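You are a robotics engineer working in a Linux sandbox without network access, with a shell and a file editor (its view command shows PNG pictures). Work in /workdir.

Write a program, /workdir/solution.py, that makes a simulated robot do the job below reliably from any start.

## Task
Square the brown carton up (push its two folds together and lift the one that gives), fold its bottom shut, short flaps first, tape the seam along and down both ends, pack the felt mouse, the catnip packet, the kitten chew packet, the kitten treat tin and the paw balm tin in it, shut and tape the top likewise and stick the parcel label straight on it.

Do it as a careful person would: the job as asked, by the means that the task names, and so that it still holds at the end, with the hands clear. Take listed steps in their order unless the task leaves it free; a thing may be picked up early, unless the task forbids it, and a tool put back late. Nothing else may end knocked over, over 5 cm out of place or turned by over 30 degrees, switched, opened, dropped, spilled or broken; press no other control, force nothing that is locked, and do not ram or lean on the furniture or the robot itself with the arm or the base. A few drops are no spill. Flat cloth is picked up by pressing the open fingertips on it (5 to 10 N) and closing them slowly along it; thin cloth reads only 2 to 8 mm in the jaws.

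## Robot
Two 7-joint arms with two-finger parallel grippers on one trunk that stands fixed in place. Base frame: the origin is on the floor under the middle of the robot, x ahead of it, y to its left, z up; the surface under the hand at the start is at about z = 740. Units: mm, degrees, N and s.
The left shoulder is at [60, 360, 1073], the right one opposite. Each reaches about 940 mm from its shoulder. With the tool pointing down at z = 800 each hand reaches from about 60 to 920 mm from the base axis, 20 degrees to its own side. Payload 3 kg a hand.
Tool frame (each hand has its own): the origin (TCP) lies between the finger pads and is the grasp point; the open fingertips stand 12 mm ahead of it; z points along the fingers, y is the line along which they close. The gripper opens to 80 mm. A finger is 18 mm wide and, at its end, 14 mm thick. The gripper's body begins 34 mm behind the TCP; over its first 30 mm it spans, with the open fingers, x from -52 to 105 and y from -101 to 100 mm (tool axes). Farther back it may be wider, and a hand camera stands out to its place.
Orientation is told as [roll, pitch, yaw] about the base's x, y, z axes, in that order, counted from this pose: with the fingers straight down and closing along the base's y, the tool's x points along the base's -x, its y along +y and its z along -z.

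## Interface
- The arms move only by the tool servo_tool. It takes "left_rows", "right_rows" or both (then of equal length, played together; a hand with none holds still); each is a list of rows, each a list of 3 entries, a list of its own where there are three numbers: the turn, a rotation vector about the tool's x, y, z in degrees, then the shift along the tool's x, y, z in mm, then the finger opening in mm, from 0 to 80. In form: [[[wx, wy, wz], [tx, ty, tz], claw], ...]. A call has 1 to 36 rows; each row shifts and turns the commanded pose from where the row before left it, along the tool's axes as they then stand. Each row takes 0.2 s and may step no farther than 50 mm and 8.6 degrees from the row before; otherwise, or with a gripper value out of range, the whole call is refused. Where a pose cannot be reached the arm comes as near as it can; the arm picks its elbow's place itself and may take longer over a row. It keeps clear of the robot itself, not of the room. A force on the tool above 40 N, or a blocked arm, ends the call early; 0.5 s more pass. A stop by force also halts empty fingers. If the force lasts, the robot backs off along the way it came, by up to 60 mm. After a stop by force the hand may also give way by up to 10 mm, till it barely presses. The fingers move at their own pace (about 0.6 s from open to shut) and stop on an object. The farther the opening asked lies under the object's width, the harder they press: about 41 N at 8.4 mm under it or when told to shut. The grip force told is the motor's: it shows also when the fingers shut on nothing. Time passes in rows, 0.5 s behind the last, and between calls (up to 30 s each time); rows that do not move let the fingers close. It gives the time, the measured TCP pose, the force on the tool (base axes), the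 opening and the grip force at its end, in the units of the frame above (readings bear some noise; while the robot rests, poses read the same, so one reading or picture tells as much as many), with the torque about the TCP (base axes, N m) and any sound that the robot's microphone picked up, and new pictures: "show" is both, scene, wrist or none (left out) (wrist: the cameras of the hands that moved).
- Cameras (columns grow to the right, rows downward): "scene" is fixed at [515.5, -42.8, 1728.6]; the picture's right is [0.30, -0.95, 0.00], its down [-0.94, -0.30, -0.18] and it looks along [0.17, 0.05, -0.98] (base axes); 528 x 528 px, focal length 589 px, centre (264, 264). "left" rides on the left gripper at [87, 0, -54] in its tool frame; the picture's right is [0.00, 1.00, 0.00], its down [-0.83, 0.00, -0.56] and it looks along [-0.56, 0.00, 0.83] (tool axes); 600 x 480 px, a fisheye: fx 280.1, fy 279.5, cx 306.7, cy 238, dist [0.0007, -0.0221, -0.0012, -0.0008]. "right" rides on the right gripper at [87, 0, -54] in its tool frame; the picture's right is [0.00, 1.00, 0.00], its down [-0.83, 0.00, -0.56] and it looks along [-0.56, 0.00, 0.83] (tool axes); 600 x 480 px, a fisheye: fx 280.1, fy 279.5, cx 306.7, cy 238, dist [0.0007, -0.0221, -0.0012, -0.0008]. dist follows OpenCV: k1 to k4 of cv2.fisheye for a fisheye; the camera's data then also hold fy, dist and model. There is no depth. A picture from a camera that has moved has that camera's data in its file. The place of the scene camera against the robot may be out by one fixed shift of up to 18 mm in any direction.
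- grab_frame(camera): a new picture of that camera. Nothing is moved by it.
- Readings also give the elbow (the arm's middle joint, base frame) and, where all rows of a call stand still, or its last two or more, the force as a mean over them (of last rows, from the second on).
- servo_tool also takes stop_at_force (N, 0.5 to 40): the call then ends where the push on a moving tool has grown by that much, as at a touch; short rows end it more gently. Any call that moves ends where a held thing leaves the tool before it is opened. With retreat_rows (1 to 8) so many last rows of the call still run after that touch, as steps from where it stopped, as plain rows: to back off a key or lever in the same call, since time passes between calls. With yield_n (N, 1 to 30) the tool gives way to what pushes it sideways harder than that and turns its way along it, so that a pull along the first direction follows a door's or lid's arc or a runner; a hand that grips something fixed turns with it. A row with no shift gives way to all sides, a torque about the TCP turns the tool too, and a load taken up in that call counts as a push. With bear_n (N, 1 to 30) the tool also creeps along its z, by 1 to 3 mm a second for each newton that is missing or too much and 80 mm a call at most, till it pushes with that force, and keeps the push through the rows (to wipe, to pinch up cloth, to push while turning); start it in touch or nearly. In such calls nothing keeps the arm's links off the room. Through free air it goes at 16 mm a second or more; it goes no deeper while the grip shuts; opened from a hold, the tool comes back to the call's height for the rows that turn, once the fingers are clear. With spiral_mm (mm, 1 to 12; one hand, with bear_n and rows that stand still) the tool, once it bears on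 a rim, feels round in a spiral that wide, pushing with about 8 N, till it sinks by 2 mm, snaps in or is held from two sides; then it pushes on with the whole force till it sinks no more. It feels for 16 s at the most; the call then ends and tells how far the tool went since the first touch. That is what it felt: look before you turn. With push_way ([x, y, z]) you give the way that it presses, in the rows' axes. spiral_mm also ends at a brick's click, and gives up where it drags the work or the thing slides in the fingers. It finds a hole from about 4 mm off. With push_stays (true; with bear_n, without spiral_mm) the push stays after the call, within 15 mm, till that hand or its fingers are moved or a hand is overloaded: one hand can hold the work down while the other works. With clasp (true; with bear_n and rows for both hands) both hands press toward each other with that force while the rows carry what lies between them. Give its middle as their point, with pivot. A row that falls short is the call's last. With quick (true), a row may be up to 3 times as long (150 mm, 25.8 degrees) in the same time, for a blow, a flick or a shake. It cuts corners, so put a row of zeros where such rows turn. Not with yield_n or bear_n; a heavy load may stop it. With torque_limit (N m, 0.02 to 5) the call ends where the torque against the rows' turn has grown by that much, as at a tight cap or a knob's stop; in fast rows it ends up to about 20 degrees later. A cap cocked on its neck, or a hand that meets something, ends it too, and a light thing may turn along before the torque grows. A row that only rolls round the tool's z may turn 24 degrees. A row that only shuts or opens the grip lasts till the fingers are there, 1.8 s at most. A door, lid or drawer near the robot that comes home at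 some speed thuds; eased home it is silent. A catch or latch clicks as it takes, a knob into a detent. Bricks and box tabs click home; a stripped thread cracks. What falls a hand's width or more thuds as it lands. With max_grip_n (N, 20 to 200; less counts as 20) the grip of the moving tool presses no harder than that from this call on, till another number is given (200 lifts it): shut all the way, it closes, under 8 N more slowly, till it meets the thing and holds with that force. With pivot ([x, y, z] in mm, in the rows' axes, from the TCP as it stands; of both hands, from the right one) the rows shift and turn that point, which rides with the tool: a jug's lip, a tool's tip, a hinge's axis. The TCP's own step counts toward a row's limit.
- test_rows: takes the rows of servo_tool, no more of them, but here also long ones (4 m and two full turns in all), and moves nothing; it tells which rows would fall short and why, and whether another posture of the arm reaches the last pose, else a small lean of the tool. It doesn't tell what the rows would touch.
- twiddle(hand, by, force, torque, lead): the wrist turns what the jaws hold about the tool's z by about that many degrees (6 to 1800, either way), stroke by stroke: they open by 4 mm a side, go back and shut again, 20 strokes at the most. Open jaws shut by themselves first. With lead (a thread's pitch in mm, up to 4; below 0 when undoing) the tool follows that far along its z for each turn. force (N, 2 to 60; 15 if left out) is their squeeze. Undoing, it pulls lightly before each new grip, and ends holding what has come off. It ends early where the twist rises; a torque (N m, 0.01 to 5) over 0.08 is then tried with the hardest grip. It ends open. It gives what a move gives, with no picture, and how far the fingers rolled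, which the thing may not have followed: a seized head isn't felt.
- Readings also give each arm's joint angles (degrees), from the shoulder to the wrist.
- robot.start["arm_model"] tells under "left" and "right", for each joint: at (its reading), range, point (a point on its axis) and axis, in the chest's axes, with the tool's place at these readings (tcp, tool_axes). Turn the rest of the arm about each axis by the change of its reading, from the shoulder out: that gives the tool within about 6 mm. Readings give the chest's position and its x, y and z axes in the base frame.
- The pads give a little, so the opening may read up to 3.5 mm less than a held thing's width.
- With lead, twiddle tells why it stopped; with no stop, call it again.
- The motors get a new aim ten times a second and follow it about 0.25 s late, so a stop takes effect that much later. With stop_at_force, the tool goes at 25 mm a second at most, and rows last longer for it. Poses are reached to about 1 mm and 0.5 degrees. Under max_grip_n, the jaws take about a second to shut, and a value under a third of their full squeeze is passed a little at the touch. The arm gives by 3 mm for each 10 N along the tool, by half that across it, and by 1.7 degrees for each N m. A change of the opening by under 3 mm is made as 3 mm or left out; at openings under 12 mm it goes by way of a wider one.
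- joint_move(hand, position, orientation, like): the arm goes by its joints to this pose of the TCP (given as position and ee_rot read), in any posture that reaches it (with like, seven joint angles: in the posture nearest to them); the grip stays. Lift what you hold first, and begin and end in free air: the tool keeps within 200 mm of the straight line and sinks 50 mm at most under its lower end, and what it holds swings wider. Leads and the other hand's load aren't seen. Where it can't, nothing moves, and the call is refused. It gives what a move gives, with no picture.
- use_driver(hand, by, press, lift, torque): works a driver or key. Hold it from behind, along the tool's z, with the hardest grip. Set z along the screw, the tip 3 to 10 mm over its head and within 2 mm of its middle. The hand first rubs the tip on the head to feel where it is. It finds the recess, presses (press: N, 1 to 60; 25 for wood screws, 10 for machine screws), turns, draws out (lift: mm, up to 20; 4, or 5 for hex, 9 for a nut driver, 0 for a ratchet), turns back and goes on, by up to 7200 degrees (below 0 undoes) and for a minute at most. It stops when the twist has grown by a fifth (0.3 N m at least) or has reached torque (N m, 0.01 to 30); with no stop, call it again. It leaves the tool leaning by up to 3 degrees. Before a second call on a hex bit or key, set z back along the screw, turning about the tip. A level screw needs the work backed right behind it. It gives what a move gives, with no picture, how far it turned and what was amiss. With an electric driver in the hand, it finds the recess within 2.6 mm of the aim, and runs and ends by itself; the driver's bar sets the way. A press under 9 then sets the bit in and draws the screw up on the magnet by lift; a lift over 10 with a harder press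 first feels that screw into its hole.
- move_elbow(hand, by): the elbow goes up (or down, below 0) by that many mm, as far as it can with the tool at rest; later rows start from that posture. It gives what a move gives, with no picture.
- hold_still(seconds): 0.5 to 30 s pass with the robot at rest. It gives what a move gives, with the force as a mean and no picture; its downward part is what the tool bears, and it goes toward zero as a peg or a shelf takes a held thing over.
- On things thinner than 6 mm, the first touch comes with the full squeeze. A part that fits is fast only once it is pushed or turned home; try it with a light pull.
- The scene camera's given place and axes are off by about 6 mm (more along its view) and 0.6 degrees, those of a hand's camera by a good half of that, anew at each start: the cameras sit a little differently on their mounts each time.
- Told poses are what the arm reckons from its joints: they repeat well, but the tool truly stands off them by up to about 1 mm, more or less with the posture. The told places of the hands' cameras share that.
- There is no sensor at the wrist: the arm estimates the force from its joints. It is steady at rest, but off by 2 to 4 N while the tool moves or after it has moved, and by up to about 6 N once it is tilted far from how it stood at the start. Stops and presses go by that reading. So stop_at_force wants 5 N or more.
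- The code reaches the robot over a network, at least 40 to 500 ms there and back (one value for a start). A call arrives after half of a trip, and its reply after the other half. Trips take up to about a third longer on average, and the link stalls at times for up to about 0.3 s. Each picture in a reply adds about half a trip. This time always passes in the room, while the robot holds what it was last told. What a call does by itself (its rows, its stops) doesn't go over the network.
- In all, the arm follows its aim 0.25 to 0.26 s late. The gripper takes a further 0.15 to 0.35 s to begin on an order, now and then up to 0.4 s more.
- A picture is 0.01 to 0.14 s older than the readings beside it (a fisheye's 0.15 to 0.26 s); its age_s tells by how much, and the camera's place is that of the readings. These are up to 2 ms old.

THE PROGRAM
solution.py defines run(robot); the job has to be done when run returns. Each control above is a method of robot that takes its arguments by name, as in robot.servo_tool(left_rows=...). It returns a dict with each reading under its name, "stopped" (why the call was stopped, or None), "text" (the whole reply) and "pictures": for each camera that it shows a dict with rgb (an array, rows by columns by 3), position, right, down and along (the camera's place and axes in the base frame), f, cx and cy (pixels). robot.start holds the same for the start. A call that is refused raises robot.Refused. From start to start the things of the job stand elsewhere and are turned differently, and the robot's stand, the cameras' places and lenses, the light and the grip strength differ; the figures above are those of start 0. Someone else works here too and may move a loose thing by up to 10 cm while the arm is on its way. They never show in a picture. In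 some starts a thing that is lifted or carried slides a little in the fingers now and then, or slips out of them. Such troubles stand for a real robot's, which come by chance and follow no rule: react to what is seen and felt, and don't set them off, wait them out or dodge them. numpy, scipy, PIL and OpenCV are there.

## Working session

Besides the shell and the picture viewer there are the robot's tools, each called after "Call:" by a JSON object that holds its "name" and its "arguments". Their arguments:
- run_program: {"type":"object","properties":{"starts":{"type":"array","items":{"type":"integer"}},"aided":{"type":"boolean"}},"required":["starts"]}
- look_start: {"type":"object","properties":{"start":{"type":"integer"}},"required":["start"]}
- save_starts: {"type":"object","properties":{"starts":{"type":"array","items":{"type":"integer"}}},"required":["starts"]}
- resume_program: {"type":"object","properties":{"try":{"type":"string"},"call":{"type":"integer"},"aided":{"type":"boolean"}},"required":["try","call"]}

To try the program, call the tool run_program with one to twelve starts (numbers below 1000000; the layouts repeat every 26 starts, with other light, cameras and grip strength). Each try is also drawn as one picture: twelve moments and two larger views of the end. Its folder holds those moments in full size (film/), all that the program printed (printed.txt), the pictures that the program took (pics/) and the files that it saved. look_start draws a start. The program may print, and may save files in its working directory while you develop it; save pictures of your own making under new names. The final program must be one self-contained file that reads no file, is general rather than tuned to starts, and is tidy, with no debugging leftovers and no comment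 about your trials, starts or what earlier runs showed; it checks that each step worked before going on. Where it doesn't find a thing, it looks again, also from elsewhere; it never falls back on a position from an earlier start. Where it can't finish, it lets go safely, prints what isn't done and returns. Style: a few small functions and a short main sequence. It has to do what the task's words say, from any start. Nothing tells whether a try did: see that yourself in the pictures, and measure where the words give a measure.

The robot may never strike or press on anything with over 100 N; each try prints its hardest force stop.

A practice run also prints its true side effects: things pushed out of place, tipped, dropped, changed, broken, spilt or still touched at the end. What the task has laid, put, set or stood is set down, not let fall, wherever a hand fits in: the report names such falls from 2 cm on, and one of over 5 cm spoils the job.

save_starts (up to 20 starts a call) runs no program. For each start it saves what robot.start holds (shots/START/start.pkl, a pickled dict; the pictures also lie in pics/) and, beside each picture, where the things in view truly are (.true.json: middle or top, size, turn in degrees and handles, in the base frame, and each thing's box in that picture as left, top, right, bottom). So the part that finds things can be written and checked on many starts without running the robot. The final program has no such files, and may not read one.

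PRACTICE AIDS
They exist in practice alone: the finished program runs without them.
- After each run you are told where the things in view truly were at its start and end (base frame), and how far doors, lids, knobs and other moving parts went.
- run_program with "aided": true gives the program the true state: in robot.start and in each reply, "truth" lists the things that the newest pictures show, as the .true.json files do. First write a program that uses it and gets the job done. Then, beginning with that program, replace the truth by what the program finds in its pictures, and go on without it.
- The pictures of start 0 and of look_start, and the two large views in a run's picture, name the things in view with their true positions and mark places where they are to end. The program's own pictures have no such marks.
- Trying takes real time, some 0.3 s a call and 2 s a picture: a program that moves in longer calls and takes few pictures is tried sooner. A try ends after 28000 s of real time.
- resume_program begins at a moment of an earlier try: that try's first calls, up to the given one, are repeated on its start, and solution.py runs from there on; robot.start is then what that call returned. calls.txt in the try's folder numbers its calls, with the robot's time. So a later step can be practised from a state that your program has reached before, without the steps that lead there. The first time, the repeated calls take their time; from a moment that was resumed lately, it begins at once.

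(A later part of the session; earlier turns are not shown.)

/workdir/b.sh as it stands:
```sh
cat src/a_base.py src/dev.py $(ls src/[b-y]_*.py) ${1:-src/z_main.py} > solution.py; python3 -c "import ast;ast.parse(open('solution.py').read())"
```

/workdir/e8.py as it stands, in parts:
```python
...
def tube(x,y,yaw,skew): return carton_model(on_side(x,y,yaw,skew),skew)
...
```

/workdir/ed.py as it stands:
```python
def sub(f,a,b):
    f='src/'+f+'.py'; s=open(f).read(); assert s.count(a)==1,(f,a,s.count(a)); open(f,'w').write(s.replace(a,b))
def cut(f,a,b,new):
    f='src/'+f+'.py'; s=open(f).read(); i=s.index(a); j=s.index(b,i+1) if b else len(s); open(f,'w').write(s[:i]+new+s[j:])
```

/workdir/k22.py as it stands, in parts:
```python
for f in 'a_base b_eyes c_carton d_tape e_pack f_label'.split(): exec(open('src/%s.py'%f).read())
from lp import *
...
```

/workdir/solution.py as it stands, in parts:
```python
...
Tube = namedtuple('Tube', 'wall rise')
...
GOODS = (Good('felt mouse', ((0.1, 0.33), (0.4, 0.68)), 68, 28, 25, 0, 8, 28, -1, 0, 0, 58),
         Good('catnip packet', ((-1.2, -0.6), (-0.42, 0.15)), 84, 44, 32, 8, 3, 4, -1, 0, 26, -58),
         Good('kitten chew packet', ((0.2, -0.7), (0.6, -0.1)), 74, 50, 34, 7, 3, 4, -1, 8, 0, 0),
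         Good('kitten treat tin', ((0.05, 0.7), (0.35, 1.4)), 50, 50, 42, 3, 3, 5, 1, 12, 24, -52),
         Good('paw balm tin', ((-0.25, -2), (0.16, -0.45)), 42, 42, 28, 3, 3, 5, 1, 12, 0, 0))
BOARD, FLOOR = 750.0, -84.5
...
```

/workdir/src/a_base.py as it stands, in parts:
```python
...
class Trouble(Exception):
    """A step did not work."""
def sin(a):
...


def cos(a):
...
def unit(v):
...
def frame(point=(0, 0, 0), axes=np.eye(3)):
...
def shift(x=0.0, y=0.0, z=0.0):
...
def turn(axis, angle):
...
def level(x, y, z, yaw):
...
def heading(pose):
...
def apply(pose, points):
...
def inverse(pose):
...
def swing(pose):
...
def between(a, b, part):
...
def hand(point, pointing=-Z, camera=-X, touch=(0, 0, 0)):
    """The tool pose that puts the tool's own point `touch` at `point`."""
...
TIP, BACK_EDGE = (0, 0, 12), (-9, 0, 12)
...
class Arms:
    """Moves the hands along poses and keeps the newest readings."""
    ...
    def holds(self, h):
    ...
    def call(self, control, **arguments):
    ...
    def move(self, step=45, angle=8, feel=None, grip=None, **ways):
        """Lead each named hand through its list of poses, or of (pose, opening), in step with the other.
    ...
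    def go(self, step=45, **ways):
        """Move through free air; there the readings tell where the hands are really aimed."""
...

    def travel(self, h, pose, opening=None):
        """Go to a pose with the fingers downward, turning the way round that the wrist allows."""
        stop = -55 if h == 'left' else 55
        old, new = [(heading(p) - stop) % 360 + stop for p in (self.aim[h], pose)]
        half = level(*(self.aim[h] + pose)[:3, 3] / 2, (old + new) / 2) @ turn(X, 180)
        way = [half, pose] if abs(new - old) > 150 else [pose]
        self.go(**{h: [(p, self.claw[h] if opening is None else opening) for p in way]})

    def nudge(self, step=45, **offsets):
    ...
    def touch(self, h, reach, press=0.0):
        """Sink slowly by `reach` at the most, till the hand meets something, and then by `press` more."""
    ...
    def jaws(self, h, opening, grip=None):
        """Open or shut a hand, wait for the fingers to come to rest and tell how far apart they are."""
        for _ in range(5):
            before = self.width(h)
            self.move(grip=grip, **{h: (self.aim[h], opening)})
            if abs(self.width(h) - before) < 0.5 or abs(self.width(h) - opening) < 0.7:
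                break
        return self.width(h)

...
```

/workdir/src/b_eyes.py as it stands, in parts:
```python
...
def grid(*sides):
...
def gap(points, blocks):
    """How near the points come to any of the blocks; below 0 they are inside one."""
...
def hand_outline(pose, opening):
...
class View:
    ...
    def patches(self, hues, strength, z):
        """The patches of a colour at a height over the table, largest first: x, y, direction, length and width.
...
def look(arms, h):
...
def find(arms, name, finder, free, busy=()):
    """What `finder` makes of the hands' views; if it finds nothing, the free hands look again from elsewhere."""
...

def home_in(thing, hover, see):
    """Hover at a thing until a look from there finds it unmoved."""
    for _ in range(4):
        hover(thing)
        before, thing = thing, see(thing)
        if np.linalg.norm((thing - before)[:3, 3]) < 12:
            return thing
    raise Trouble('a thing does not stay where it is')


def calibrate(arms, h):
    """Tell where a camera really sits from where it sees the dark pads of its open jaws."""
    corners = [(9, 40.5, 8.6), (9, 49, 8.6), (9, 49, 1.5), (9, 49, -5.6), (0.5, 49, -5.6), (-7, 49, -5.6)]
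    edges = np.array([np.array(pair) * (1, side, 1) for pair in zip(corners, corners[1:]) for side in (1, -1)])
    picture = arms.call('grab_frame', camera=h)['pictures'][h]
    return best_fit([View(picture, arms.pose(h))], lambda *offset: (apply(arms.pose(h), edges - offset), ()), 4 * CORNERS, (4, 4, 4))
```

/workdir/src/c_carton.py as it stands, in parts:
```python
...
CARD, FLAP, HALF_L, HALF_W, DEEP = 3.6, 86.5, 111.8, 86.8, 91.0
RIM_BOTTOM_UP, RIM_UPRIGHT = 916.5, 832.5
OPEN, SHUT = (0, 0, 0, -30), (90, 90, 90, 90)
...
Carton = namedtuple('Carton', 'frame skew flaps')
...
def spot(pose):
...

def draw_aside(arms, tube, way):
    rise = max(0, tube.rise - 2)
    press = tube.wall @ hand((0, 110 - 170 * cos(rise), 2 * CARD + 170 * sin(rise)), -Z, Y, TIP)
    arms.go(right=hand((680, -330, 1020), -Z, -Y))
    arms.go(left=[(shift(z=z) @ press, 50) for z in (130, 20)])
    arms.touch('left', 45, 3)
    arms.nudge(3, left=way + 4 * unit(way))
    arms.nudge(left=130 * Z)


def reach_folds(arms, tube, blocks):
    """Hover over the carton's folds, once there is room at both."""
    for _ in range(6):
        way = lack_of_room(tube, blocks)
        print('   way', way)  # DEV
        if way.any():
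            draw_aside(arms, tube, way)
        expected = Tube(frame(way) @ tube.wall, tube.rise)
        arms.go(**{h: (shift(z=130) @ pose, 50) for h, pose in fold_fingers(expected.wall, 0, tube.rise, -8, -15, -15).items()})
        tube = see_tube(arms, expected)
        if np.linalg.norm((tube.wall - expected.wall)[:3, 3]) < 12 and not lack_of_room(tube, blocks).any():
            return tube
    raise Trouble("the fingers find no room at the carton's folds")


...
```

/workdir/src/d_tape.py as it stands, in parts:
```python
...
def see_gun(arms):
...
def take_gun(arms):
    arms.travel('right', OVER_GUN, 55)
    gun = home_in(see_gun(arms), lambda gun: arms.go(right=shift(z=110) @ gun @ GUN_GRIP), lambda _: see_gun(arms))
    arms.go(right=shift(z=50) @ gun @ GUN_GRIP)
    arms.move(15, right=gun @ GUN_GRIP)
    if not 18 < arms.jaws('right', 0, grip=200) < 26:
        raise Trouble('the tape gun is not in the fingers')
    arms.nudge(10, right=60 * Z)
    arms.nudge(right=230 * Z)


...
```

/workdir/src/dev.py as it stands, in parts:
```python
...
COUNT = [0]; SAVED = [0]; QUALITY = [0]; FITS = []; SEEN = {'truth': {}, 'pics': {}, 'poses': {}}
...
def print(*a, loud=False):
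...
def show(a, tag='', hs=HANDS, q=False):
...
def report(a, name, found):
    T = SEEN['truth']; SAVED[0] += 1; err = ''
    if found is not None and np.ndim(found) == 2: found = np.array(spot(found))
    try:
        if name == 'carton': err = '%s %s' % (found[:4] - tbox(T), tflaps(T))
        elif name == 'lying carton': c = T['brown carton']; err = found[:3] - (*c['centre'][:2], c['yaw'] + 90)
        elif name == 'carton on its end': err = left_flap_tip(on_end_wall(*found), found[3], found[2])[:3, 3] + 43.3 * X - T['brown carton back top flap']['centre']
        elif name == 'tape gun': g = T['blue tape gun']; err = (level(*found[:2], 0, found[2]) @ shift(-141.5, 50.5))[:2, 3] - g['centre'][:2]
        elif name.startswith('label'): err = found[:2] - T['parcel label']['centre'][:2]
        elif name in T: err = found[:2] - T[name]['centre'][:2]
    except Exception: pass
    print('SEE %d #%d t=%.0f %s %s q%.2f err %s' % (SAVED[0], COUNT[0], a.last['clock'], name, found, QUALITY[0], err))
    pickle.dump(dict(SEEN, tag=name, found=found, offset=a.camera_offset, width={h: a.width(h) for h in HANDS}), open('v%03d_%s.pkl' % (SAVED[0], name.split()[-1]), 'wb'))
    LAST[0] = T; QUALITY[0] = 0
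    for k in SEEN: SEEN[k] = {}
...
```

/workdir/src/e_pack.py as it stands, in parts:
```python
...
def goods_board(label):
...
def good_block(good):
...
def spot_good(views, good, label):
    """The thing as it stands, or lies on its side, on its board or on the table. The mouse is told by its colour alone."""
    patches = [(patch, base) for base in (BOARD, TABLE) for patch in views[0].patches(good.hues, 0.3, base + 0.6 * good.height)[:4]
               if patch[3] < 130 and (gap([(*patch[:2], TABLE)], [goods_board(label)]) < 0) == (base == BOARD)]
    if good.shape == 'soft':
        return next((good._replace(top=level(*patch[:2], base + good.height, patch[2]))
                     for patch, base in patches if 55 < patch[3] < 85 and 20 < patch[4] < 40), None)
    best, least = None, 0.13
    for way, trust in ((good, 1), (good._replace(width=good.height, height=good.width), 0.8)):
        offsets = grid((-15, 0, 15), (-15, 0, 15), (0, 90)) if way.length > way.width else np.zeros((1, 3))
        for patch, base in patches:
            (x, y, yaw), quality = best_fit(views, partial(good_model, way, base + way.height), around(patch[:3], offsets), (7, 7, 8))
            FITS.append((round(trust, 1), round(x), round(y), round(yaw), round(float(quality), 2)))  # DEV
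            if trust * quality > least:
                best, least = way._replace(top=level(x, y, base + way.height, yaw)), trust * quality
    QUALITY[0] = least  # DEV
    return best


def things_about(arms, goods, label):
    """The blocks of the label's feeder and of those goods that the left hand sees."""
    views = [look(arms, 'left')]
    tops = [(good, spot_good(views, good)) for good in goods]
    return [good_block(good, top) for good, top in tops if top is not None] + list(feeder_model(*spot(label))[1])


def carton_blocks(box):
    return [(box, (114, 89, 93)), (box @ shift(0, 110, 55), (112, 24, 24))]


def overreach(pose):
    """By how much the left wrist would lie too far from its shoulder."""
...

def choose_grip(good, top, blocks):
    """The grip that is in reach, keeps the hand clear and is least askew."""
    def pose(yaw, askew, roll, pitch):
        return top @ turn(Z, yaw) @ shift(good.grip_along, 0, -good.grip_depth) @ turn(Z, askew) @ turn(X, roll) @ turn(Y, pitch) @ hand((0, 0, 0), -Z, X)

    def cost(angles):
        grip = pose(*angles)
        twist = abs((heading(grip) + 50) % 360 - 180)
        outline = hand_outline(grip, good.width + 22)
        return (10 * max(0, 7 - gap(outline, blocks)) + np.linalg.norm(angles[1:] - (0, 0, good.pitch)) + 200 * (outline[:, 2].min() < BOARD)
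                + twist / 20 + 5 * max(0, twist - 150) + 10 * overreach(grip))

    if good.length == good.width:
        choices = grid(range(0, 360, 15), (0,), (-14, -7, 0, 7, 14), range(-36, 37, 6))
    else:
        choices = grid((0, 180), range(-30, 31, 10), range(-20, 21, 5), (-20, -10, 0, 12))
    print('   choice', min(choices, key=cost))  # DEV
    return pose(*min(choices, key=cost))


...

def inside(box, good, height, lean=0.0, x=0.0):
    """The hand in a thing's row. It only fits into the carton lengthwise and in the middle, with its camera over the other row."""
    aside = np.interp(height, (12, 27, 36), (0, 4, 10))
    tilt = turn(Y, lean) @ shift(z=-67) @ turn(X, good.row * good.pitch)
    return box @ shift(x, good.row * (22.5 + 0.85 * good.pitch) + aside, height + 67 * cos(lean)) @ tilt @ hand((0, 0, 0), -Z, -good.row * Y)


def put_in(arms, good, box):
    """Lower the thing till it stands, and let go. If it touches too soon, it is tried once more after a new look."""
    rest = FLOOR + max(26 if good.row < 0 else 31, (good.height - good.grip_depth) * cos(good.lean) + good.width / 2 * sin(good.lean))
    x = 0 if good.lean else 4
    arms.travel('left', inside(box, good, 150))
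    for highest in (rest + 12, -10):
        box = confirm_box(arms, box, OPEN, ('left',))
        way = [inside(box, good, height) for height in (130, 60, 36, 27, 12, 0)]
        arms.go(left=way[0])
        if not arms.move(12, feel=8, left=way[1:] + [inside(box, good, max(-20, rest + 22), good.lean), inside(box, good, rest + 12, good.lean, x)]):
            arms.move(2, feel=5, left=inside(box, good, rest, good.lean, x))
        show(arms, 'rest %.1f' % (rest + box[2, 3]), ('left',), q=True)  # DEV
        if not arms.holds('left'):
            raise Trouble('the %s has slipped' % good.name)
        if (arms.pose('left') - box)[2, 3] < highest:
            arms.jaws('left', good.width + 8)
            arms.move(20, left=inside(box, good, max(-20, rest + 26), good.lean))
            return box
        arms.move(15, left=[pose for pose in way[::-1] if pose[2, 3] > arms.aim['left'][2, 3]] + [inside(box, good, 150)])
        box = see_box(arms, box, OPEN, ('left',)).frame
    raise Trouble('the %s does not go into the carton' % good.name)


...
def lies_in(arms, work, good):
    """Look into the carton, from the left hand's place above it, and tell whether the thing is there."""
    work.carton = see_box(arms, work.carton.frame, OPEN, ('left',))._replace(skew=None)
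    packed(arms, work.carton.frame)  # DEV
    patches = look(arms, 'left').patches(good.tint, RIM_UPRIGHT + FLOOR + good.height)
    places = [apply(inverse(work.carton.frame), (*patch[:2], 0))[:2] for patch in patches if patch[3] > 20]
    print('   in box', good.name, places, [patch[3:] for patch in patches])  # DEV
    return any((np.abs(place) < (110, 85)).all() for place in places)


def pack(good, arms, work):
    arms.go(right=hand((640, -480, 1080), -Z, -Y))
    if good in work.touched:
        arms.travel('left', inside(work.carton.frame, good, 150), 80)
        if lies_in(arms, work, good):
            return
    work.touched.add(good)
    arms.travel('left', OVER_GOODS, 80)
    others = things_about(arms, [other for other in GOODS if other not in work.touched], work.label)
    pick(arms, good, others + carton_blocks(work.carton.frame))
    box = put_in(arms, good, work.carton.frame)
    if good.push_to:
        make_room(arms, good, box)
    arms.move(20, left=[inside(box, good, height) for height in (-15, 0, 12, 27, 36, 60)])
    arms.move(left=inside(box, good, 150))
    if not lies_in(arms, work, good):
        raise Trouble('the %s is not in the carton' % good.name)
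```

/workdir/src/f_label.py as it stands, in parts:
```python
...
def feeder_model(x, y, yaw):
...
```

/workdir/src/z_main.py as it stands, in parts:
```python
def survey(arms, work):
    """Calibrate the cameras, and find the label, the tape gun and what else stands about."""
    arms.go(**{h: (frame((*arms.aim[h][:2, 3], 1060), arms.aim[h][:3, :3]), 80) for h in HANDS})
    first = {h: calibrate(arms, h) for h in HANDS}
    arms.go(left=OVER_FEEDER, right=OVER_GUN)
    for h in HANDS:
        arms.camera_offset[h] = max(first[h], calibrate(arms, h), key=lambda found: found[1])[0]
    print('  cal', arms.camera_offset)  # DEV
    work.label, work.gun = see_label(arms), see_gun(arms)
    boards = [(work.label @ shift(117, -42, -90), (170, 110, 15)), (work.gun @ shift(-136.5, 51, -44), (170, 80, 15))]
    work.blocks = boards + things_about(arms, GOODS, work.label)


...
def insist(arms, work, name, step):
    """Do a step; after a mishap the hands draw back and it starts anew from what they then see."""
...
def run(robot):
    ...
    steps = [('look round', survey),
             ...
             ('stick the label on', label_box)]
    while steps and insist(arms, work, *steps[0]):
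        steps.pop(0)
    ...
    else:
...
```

```bash
cd /workdir && cat > e1.py <<'E'
from ed import *
sub('a_base', """    def travel(self, h, pose, opening=None):""", """    def travel(self, h, pose, opening=None, step=45):""")
sub('a_base', "self.go(**{h: [(p, self.claw", "self.go(step, **{h: [(p, self.claw")
cut('b_eyes', "def home_in", "def calibrate", '''def home_in(thing, hover, see, place=lambda thing: thing):
    """Hover at a thing until a look from there finds it unmoved."""
    for _ in range(4):
        hover(thing)
        before, thing = thing, see()
        if np.linalg.norm((place(thing) - place(before))[:3, 3]) < 12:
            return thing
    raise Trouble('a thing does not stay where it is')


''')
sub('d_tape', "lambda _: see_gun(arms))", "lambda: see_gun(arms))")
sub('e_pack', """views[0].patches(good.hues, 0.3, base + 0.6 * good.height)[:4]
               if patch[3] < 130 and (gap""", """views[0].patches(good.hues, 0.32, base + 0.6 * good.height)[:4]
               if patch[0] > 475 and -200 < patch[1] < 450 and patch[3] < 130
               and (gap""")
cut('e_pack', "    tops = [(good, spot_good", "def carton_blocks", """    seen = [spot_good(views, good, label) for good in goods]
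    return [good_block(good) for good in seen if good] + list(feeder_model(*spot(label))[1])


""")
cut('e_pack', "def choose_grip", "def inside", '''def choose_grip(good, blocks):
    """The grip that is in reach, keeps the hand clear on its way and is least askew."""
    def pose(yaw, askew, roll, pitch):
        middle = good.top @ turn(Z, yaw) @ shift(good.grip_along, 0, -good.grip_depth)
        return middle @ turn(Z, askew) @ turn(X, roll) @ turn(Y, pitch) @ hand((0, 0, 0), -Z, X)

    def cost(angles):
        grip = pose(*angles)
        twist = abs((heading(grip) + 50) % 360 - 180)
        outline = apply(grip, swept)
        return (10 * max(0, 7 - gap(outline, blocks)) + np.linalg.norm(angles[1:] - (0, 0, good.pitch)) + 200 * (outline[:, 2].min() < base)
                + twist / 20 + 5 * max(0, twist - 150) + 10 * overreach(grip))

    base = good.top[2, 3] - good.height
    swept = np.vstack([hand_outline(shift(z=-back), good.width + 22) for back in (0, 40, 85, 130)])
    if good.length == good.width:
        choices = grid(range(0, 360, 15), (0,), (-14, -7, 0, 7, 14), range(-42, 43, 6))
    else:
        choices = grid((0, 180), range(-30, 31, 10), range(-25, 26, 5), (-40, -30, -20, -10, 0, 12, 25, 40))
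    best = min(choices, key=cost)
    print('   choice', best, round(gap(apply(pose(*best), swept), blocks)), good.top[:3, 3], good.height)  # DEV
    return pose(*best)


def search(arms, good, label):
    for place in LOOKOUTS:
        arms.travel('left', place, 80)
        seen = spot_good([look(arms, 'left')], good, label)
        report(arms, good.name, seen and seen.top)  # DEV
        if seen:
            return seen
    raise Trouble('the %s cannot be found' % good.name)


def pick(arms, good, label, blocks):
    """Take the thing up, and tell how it lay."""
    def see():
        return find(arms, good.name, lambda views: spot_good(views, good, label), ('left',))

    def hover(seen):
        grip = choose_grip(seen, blocks)
        above = shift(-1.3 * overreach(grip @ shift(z=-130))) @ grip @ shift(z=-130)
        high = shift(min(0, 790 - above[0, 3]), 0, 985 - above[2, 3]) @ above
        if np.linalg.norm(swing(inverse(above) @ arms.aim['left'])) + np.linalg.norm((above - arms.aim['left'])[:3, 3]) > 40:
            arms.nudge(left=max(0, 970 - arms.aim['left'][2, 3]) * Z + min(0, 790 - arms.aim['left'][0, 3]) * X)
            arms.travel('left', high, seen.width + 22)
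        arms.go(left=(above, seen.width + 22))
        return grip, above, high

    seen = home_in(search(arms, good, label), hover, see, lambda seen: seen.top)
    grip, above, high = hover(seen)
    arms.go(left=grip @ shift(z=-45))
    if arms.move(12, feel=10, left=grip):
        raise Trouble('the hand met something on its way to the ' + good.name)
    for width in (seen.width, seen.height):
        if not arms.holds('left') or arms.claw['left'] > seen.width:
            arms.jaws('left', max(0, width - good.squeeze), grip=20)
    print('   grip', arms.width('left'), arms.last['left_grip_force'])  # DEV
    if not arms.holds('left') or arms.width('left') > max(seen.width, seen.height) + 6:
        raise Trouble('the %s is not well in the fingers' % good.name)
    arms.move(10, left=grip @ shift(z=-40))
    arms.move(25, left=[above, high])
    return seen


''')
sub('e_pack', "    arms.travel('left', inside(box, good, 150))\n    for highest", "    arms.travel('left', inside(box, good, 150), step=25)\n    for highest")
sub('e_pack', "            arms.jaws('left', good.width + 8)", "            arms.jaws('left', max(good.width, arms.width('left')) + 8)")
cut('e_pack', "    patches = look(arms, 'left').patches", "    box = put_in", '''    patches = look(arms, 'left').patches(good.hues, 0.42, RIM_UPRIGHT + FLOOR + good.height)
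    places = [apply(inverse(work.carton.frame), (*patch[:2], 0))[:2] for patch in patches if patch[3] * patch[4] > good.length * good.width / 4]
    print('   in box', good.name, places, np.array([patch[3:] for patch in patches]).ravel())  # DEV
    return any((np.abs(place) < (110, 85)).all() for place in places)


def pack(good, arms, work):
    arms.go(right=hand((640, -480, 1080), -Z, -Y))
    if good.name in work.touched:
        arms.travel('left', inside(work.carton.frame, good, 150), 80)
        if lies_in(arms, work, good):
            return
    work.touched.add(good.name)
    arms.travel('left', LOOKOUTS[0], 80)
    others = things_about(arms, [other for other in GOODS if other.name not in work.touched], work.label)
    good = pick(arms, good, work.label, others + carton_blocks(work.carton.frame) + [goods_board(work.label)])
''')
sub('z_main', "boards = [(work.label @ shift(117, -42, -90), (170, 110, 15)), ", "boards = [goods_board(work.label), ")
sub('z_main', "    for _ in range(4):\n        try:\n", "    for _ in range(5):\n        checkpoint(arms, work, name)  # DEV\n        try:\n")
cut('c_carton', "def draw_aside", "def reach_folds", '''def draw_aside(arms, tube, way):
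    """The nearer hand presses on the carton's upper crease and slides it."""
    rise = max(0, tube.rise - 2)
    crease = tube.wall @ shift(0, 110 - 170 * cos(rise), 2 * CARD + 170 * sin(rise))
    h, other, side = ('left', 'right', 1) if crease[1, 3] > -40 else ('right', 'left', -1)
    arms.go(**{other: hand((680, crease[1, 3] - 300 * side, 1020), -Z, -side * Y)})
    arms.go(**{h: [(crease @ hand(z * Z, -Z, side * Y, TIP), 50) for z in (130, 20)]})
    arms.touch(h, 45, 3)
    arms.nudge(3, **{h: way + 4 * unit(way)})
    arms.nudge(**{h: 130 * Z})


''')
sub('dev', "    if found is not None and np.ndim", "    if hasattr(found, 'top'): found = found.top\n    if found is not None and np.ndim")
sub('dev', "(name, found, QUALITY[0], err))".replace("(name","name"), "name, found, QUALITY[0], err), *(sorted(FITS, key=lambda f: -f[4])[:2] if name.endswith(('tin', 'packet')) else ()), 'tilt %d' % T[name]['tilt'] if T.get(name, {}).get('tilt') else ''); FITS.clear()")
open('src/dev.py','a').write('''def checkpoint(a, work, name):
    state = {k: tuple(v) if isinstance(v, tuple) else v for k, v in vars(work).items()}
    pickle.dump((name, state, a.camera_offset, a.claw), open('ck%d.pkl' % COUNT[0], 'wb')); print('STEP #%d t=%.0f %s' % (COUNT[0], a.last['clock'], name))
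''')
E
python3 e1.py; sh b.sh; sed -n '1,3p' runs/077_start45/log.txt; grep -n "felt mouse" runs/077_start45/log.txt | head -2; grep -B4 -m1 "felt mouse" runs/077_start45/log.txt | cut -c1-200; sed -n '178,196p' runs/077_start45/calls.txt | cut -c1-100
```

```text
  cal {'left': array([-5.8, -2.1,  4.2]), 'right': array([ 1.5, -0.6, -3. ])}
SEE 1 #7 t=4 label [582.3 296.8  -0. ] q0.45 err [-0.7 -0.2]
SEE 2 #8 t=4 tape gun [ 864.7 -518.8   -6.4] q0.33 err [-3.3  0.1]
72:SEE 20 #182 t=390 felt mouse [680. 173.   0.] q0.19 err [19.  0.]
74:SEE 21 #184 t=393 felt mouse [680. 173.   0.] q0.00 err [19.  0.]
SEE 18 #160 t=344 carton on its end [ 642.3 -120.1   -0.    -2.4] q0.21 err [-0.9 -0.3 -0.3]
up #166 t=358 l[649.6 -39.1 921.3] F[ 1.1 -1.6 -0.4] w3 q[  21   39   17   86  -13   57 -139] r[ 679.9 -400.1 1099.6] F[ 0.  -1.3  0.2] w50 q[ 1 12 -5 99  1 69 -5]
SEE 19 #171 t=365 carton [ 580.  -115.4  -20.2   -2.4    0.6   -1.3    0.3   -1. ] q0.17 err [-1.  -1.8 -0.2 -0.5] bb90 bt0 ft0 lt0 rt0
down [ 0.1  1.4 62.4] #174 t=372 l[607.2 -31.4 894.9] F[ 1.3 -0.4  1.2] w3 r[ 578.5 -206.9  931. ] F[-1.6 -0.3  3.6] w0
SEE 20 #182 t=390 felt mouse [680. 173.   0.] q0.19 err [19.  0.]
178 381.9 s servo_tool
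179 383.6 s servo_tool
180 389.7 s servo_tool
181 390.0 s grab_frame
182 391.0 s grab_frame
183 393.2 s servo_tool
184 393.4 s grab_frame
185 395.1 s servo_tool
186 396.5 s servo_tool
187 398.4 s servo_tool
188 400.4 s servo_tool
189 401.3 s servo_tool
190 402.2 s servo_tool
191 403.8 s servo_tool
192 405.5 s servo_tool
193 408.8 s servo_tool
194 409.0 s grab_frame
195 410.5 s servo_tool
196 418.4 s servo_tool
```

```bash
cd /workdir && cat > t_drop.py <<'E'
import time
rng = np.random.default_rng(int(time.time()))
real_put_in, drops = put_in, {}
def put_in(arms, good, box):
    drops[good.name] = drops.get(good.name, 0) + 1
    if drops[good.name] > 2: return real_put_in(arms, good, box)
    a, b = arms.aim['left'], inside(box, good, 150); b = frame(b[:3, 3], a[:3, :3])
    y = min(rng.uniform(50, 190), a[1, 3] - 10); part = np.clip((a[1, 3] - y) / (a[1, 3] - b[1, 3]), 0.03, 1)
    arms.move(25, left=[between(a, b, part), (between(a, b, min(1, part + 0.25)), 80)])
    arms.jaws('left', 80)
    raise Trouble('test drop')
def fail(a, why):
    if 'test drop' in str(why): return print('DROP')
    print('FAILED #%d' % COUNT[0], str(why)[:70], loud=True); show(a, 'end', q=True)
    for cam in ('left', 'scene'): a.call('grab_frame', camera=cam)
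    report(a, 'failed', None)
def run(robot):
    arms, work = Arms(robot), SimpleNamespace(touched=set())
    arms.camera_offset = {'left': np.array([-5.8, -2.1,  4.2]), 'right': np.array([ 1.5, -0.6, -3. ])}
    work.label, work.gun = level(582.3, 296.8, 825, 0), level(864.7, -518.8, 779, -6.4)
    work.carton = Carton(level(580, -115.4, RIM_UPRIGHT, -20.2), -2.4, OPEN)
    for good in GOODS:
        print(good.name, insist(arms, work, 'pack the ' + good.name, partial(pack, good)), loud=True)
E
cat src/z_main.py t_drop.py > t_x.py; sh b.sh t_x.py
```

```text
(no output)
```

Call:
{"name": "resume_program", "arguments": {"try": "077_start45", "call": 178, "aided": true}}

```text
start 45: the program ran to its end; ended at 1124 s after 413 calls; force stops 0; side effects: none; picture: runs/078_start45/film.png
truly, at the start (base frame, mm): brown carton middle [632.0, -19.0, 742.0], turned -83.0 degrees; felt mouse middle [661.0, 173.0, 762.0], turned 0.0 degrees; brown carton inside top [593.0, -23.0, 828.0], turned -83.0 degrees; catnip packet middle [836.0, 313.0, 766.0], turned -88.0 degrees; kitten chew packet middle [752.0, 315.0, 767.0], turned -93.0 degrees; kitten treat tin middle [836.0, 193.0, 771.0], turned -90.0 degrees; paw balm tin middle [756.0, 215.0, 764.0], turned -90.0 degrees; parcel label middle [583.0, 297.0, 825.0], turned -90.0 degrees; label feeder middle [609.0, 297.0, 787.0], turned -90.0 degrees; brown carton back bottom flap middle [564.0, -198.0, 752.0], turned to 0.0 degrees (shut 90.0, open 0.0); brown carton back wall middle [653.0, -187.0, 752.0], turned to 178.0 degrees (shut 90.0, open 0.0); brown carton right bottom flap middle [571.0, -222.0, 745.0], turned to -0.0 degrees (shut 90.0, open 0.0); brown carton right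 wall middle [656.0, -212.0, 745.0], turned to 2.0 degrees (shut 90.0, open 0.0); goods board middle [700.0, 255.0, 745.0], turned -90.0 degrees; brown carton back top flap middle [741.0, -177.0, 752.0], turned to 0.0 degrees (shut 90.0, open 0.0); brown carton right top flap middle [740.0, -202.0, 745.0], turned to -0.0 degrees (shut 90.0, open 0.0)
truly, at the end (base frame, mm): brown carton middle [550.0, -201.0, 787.0], turned 158.0 degrees; felt mouse middle [645.0, -152.0, 759.0], turned -110.0 degrees; brown carton inside top [583.0, -121.0, 748.0], turned 158.0 degrees; catnip packet middle [502.0, -116.0, 769.0], turned -112.0 degrees; kitten chew packet middle [567.0, -155.0, 762.0], turned 68.0 degrees; kitten treat tin middle [517.0, -49.0, 768.0], turned 49.0 degrees; paw balm tin middle [595.0, -83.0, 758.0], turned 81.0 degrees; parcel label middle [583.0, 297.0, 825.0], turned -90.0 degrees; brown carton back top flap middle [618.0, -19.0, 871.0], turned to -28.6 degrees (shut 90.0, open 0.0); brown carton right top flap middle [475.0, -77.0, 872.0], turned to -1.4 degrees (shut 90.0, open 0.0); brown carton left top flap middle [683.0, -162.0, 872.0], turned to 0.0 degrees (shut 90.0, open 0.0); brown carton front top flap middle [549.0, -202.0, 876.0], turned to -1.5 degrees (shut 90.0, open 0.0); brown carton back wall middle [610.0, -38.0, 787.0], turned to 92.3 degrees (shut 90.0, open 0.0); brown carton right wall middle [476.0, -77.0, 787.0], turned to 87.7 degrees (shut 90.0, open 0.0); brown carton left wall middle [683.0, -162.0, 787.0], turned to 87.7 degrees (shut 90.0, open 0.0); brown carton back bottom flap middle [593.0, -78.0, 742.0], turned to 90.1 degrees (shut 90.0, open 0.0)
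truly, parts that move: brown carton back bottom flap turns from 90 (shut) to 0 (open) degrees: 0 at the start, -35.2 to 90.3 on the way, 90.1 at the end; brown carton back wall turns from 90 (shut) to 0 (open) degrees: 178 at the start, 55.7 to 178 on the way, 92.3 at the end; brown carton right bottom flap turns from 90 (shut) to 0 (open) degrees: -0 at the start, -0 to 91.4 on the way, 89.8 at the end; brown carton right wall turns from 90 (shut) to 0 (open) degrees: 2 at the start, 2 to 124.3 on the way, 87.7 at the end; brown carton back top flap turns from 90 (shut) to 0 (open) degrees: 0 at the start, -35.6 to 0.8 on the way, -28.6 at the end; brown carton right top flap turns from 90 (shut) to 0 (open) degrees: -0 at the start, -1.4 to 0.1 on the way, -1.4 at the end; brown carton left top flap turns from 90 (shut) to 0 (open) degrees: 0 at the start, 0 to 0 on the way, 0 at the end; brown carton left wall turns from 90 (shut) to 0 (open) degrees: 2 at the start, 2 to 124.3 on the way, 87.7 at the end
felt mouse True
catnip packet True
kitten chew packet True
kitten treat tin True
paw balm tin True
```

```bash
cd /workdir && grep -v "SEE.* carton\|^While\|^STEP\|in box\|packed\|NOTE heard\|^swept" runs/078_start45/log.txt | sed 's/#[0-9]* t=//; s/kitten //; s/  */ /g' | cut -c1-170; grep packed runs/078_start45/log.txt | tail -1
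```

```text
SEE 1 393 felt mouse [680.8 173. -3.4] q0.20 err [19.8 -0. ] 
 choice [180 -20 0 0] 5 [680.8 173. 775. ] 25
SEE 2 398 felt mouse [678. 173. 0.] q0.00 err [17. 0.] 
 choice [180 -20 0 0] 5 [678. 173. 775.] 25
 grip 16.0 17.3
DROP
SEE 4 443 felt mouse [646.3 80.2 -15.9] q0.19 err [18.3 -3.8] tilt 175
 choice [180 30 0 -40] 13 [646.3 80.2 765. ] 25
SEE 5 448 felt mouse [646.7 78.9 -15.9] q0.00 err [18.7 -5.1] tilt 175
 choice [180 30 0 -40] 12 [646.7 78.9 765. ] 25
 grip 15.8 16.4
DROP
 #51 NOTE left hand out of reach, approached as far as the arm can: row 2 (row 2: the arm is stretched; short by 6.0 mm and 0.0 degrees)
SEE 7 490 felt mouse [649.4 72.1 15.3] q0.19 err [18.4 6.1] tilt 175
 choice [180 10 0 -30] 11 [649.4 72.1 765. ] 25
SEE 8 496 felt mouse [649.8 71.8 15.3] q0.00 err [18.8 5.8] tilt 175
 choice [180 10 0 -30] 10 [649.8 71.8 765. ] 25
 grip 16.2 16.1
rest 774.0 526 l[ 575.3 -136.9 774. ] F[ 1.2 -1.2 1.9] w16 q[ 29 55 19 82 -22 46 -54]
felt mouse True
SEE 11 549 catnip packet [836.1 311.8 -87.9] q0.28 err [ 0.1 -1.2] (1, 836, 312, -88, 0.28) (1, 835, 192, -39, 0.24) 
 choice [180 0 0 0] 12 [836.1 311.8 782. ] 32
SEE 12 556 catnip packet [835.8 312.3 -87.9] q0.31 err [-0.2 -0.7] (1, 836, 312, -88, 0.31) (0.8, 831, 322, -88, 0.24) 
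 choice [180 0 0 0] 12 [835.8 312.3 782. ] 32
 grip 43.1 11.3
DROP
SEE 14 598 catnip packet [669.5 51.3 -87.9] q0.26 err [-0.5 0.3] (1, 669, 51, -88, 0.26) (1, 751, 293, -92, 0.25) 
 choice [180 0 0 12] 11 [669.5 51.3 772. ] 32
SEE 15 605 catnip packet [669.5 51.8 -87.8] q0.32 err [-0.5 0.8] (1, 669, 52, -88, 0.32) (0.8, 665, 48, -86, 0.22) 
 choice [180 0 0 12] 12 [669.5 51.8 772. ] 32
 grip 43.1 10.9
DROP
SEE 17 644 catnip packet [706.7 128. 39.2] q0.16 err [ 4.7 -4. ] (1, 751, 292, -91, 0.24) (1, 835, 192, -43, 0.24) tilt 98
 choice [180 0 0 0] 7 [706.7 128. 772. ] 32
SEE 18 650 catnip packet [710.4 136.1 43.4] q0.18 err [8.4 4.1] (0.8, 710, 136, 43, 0.22) (1, 694, 128, 43, 0.14) tilt 98
 choice [180 0 0 0] 11 [710.4 136.1 784. ] 44
SEE 19 653 catnip packet [708.4 134. 42.9] q0.21 err [6.4 2. ] (0.8, 708, 134, 43, 0.26) (1, 693, 126, 43, 0.14) tilt 98
 choice [180 0 0 0] 12 [708.4 134. 784. ] 44
 grip 31.5 13.2
rest 791.9 682 l[ 549.7 -128.4 791.2] F[ 0.4 -0.3 2. ] w32 q[ 30 67 23 55 -11 85 -63]
catnip packet True
SEE 22 705 chew packet [751.6 314.8 -92.8] q0.24 err [-0.4 -0.2] (1, 752, 315, -93, 0.24) (1, 836, 193, -42, 0.23) 
 choice [180 0 10 12] 8 [751.6 314.8 784. ] 34
SEE 23 712 chew packet [751.7 314.9 86.6] q0.32 err [-0.3 -0.1] (1, 752, 315, 87, 0.32) (0.8, 759, 296, 86, 0.19) 
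 choice [ 0 0 10 12] 9 [751.7 314.9 784. ] 34
 grip 51.2 15.4
DROP
SEE 25 754 chew packet [709.4 102. 32.4] q0.26 err (1, 709, 102, 32, 0.26) (1, 836, 192, -40, 0.24) 
 choice [180 0 0 0] 9 [709.4 102. 774. ] 34
SEE 26 760 chew packet [709.3 102.3 32. ] q0.32 err (1, 709, 102, 32, 0.32) (0.8, 709, 95, 31, 0.16) 
 choice [180 0 0 0] 9 [709.3 102.3 774. ] 34
 grip 49.1 11.2
DROP
SEE 28 799 chew packet [685.5 62.2 31.6] q0.25 err (1, 685, 62, 32, 0.25) (1, 836, 192, -45, 0.23) 
 choice [ 0 0 5 12] 11 [685.5 62.2 774. ] 34
SEE 29 807 chew packet [685.6 62.1 31.2] q0.39 err (1, 686, 62, 31, 0.39) (0.8, 688, 57, 30, 0.16) 
 choice [ 0 0 5 12] 11 [685.6 62.1 774. ] 34
 grip 49.8 12.8
rest 779.0 835 l[ 570.5 -143.6 779.2] F[ 0.5 -2.4 3.7] w50 q[ 33 52 12 86 -4 40 -67]
chew packet True
SEE 32 848 treat tin [835.5 192. -26.6] q0.23 err [-0.5 -1. ] (0.8, 834, 192, 84, 0.24) (1, 836, 192, -27, 0.23) 
 choice [150 0 0 12] 25 [835.5 192. 792. ] 42
SEE 33 854 treat tin [835.5 192.4 -44.6] q0.24 err [-0.5 -0.6] (1, 835, 192, -45, 0.24) (0.8, 831, 198, -41, 0.18) 
 choice [180 0 0 12] 25 [835.5 192.4 792. ] 42
 grip 49.1 19.0
DROP
SEE 35 890 treat tin [724.6 115.8 -62.7] q0.22 err [-0.4 -0.2] (1, 725, 116, -63, 0.22) (1, 755, 214, -67, 0.19) 
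 choice [195 0 0 12] 15 [724.6 115.8 782. ] 42
SEE 36 896 treat tin [725.1 116.9 -44.8] q0.24 err [0.1 0.9] (1, 725, 117, -45, 0.24) (0.8, 721, 119, 47, 0.16) 
 choice [180 0 0 12] 15 [725.1 116.9 782. ] 42
 grip 49.4 19.7
DROP
SEE 38 934 treat tin [676.3 100.9 -90.1] q0.22 err [-0.7 -0.1] (1, 676, 101, -90, 0.22) (1, 755, 213, 0, 0.19) 
 choice [210 0 0 12] 14 [676.3 100.9 782. ] 42
SEE 39 941 treat tin [677. 101.2 -63.4] q0.25 err [-0. 0.2] (1, 677, 101, -63, 0.25) (0.8, 670, 100, 49, 0.17) 
 choice [180 0 0 12] 18 [677. 101.2 782. ] 42
 grip 49.1 19.2
rest 793.8 969 l[563.8 -70.7 794.1] F[-0.2 0.2 2.7] w49 q[ 40 59 2 65 -5 83 110]
treat tin True
SEE 42 991 paw balm tin [755.2 213.7 0.2] q0.19 err [-0.8 -1.3] (1, 755, 214, 0, 0.19) (0.8, 753, 204, 95, 0.15) 
 choice [120 0 0 12] 11 [755.2 213.7 778. ] 28
SEE 43 998 paw balm tin [755.3 214.8 -63. ] q0.20 err [-0.7 -0.2] (1, 755, 215, -63, 0.2) (0.8, 763, 200, 27, 0.15) 
 choice [180 0 0 12] 11 [755.3 214.8 778. ] 28
 grip 41.0 18.5
DROP
SEE 45 1036 paw balm tin [669.1 69.5 -90.3] q0.19 err [-1.9 -2.5] (1, 669, 70, -90, 0.19) (0.8, 669, 78, -19, 0.18) 
 choice [180 0 0 12] 26 [669.1 69.5 768. ] 28
SEE 46 1043 paw balm tin [670.1 71.5 -90.1] q0.24 err [-0.9 -0.5] (1, 670, 71, -90, 0.24) (0.8, 671, 76, -9, 0.19) 
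 choice [180 0 0 12] 28 [670.1 71.5 768. ] 28
 grip 41.2 19.0
DROP
SEE 48 1080 paw balm tin [644.5 47.8 90. ] q0.18 err [-1.5 -2.2] (1, 644, 48, 90, 0.18) (0.8, 646, 55, 171, 0.14) 
 choice [345 0 0 12] 7 [644.5 47.8 768. ] 28
SEE 49 1087 paw balm tin [645. 49.8 -90.1] q0.23 err [-1. -0.2] (1, 645, 50, -90, 0.23) (0.8, 643, 55, -3, 0.16) 
 choice [165 0 0 12] 8 [645. 49.8 768. ] 28
 grip 40.7 19.0
rest 779.0 1116 l[593.2 -86.3 778. ] F[0.1 0.6 1.8] w41 q[ 54 52 -15 86 1 48 112]
paw balm tin True
   packed felt[ 74.  -6. -74.] y-110 t0 catnip[-71. -27. -64.] y-112 t90 chew[  4. -38. -70.] y68 t176 treat[-83.  40. -64.] y49 t0 balm[  2.  39. -74.] y81 t0
```

```bash
cd /workdir && cat > rs.py <<'E'
#!/usr/bin/env python3
# rs.py run count [extra.py] -> solution.py that goes on from that step's checkpoint
import sys,base64,os
d=open('runs/%s/ck%s.pkl'%(sys.argv[1].replace('_','_start'),sys.argv[2]),'rb').read()
s=open('src/z_main.py').read()
s=s.replace("    while steps and insist","""    import base64; name, state, arms.camera_offset, arms.claw = pickle.loads(base64.b64decode(%r))
    vars(work).update(state)
    if 'carton' in state: work.carton = Carton(*state['carton'])
    if 'tube' in state: work.tube = Tube(*state['tube'])
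    steps = steps[[n for n, _ in steps].index(name):][:%s]
    while steps and insist"""%(base64.b64encode(d),os.environ.get('N','99')))
if len(sys.argv)>3: s+='\n'+open(sys.argv[3]).read()
open('t_x.py','w').write(s); os.system('sh b.sh t_x.py')
E
sh b.sh; cp -r src old/src_079
```

```text
(no output)
```

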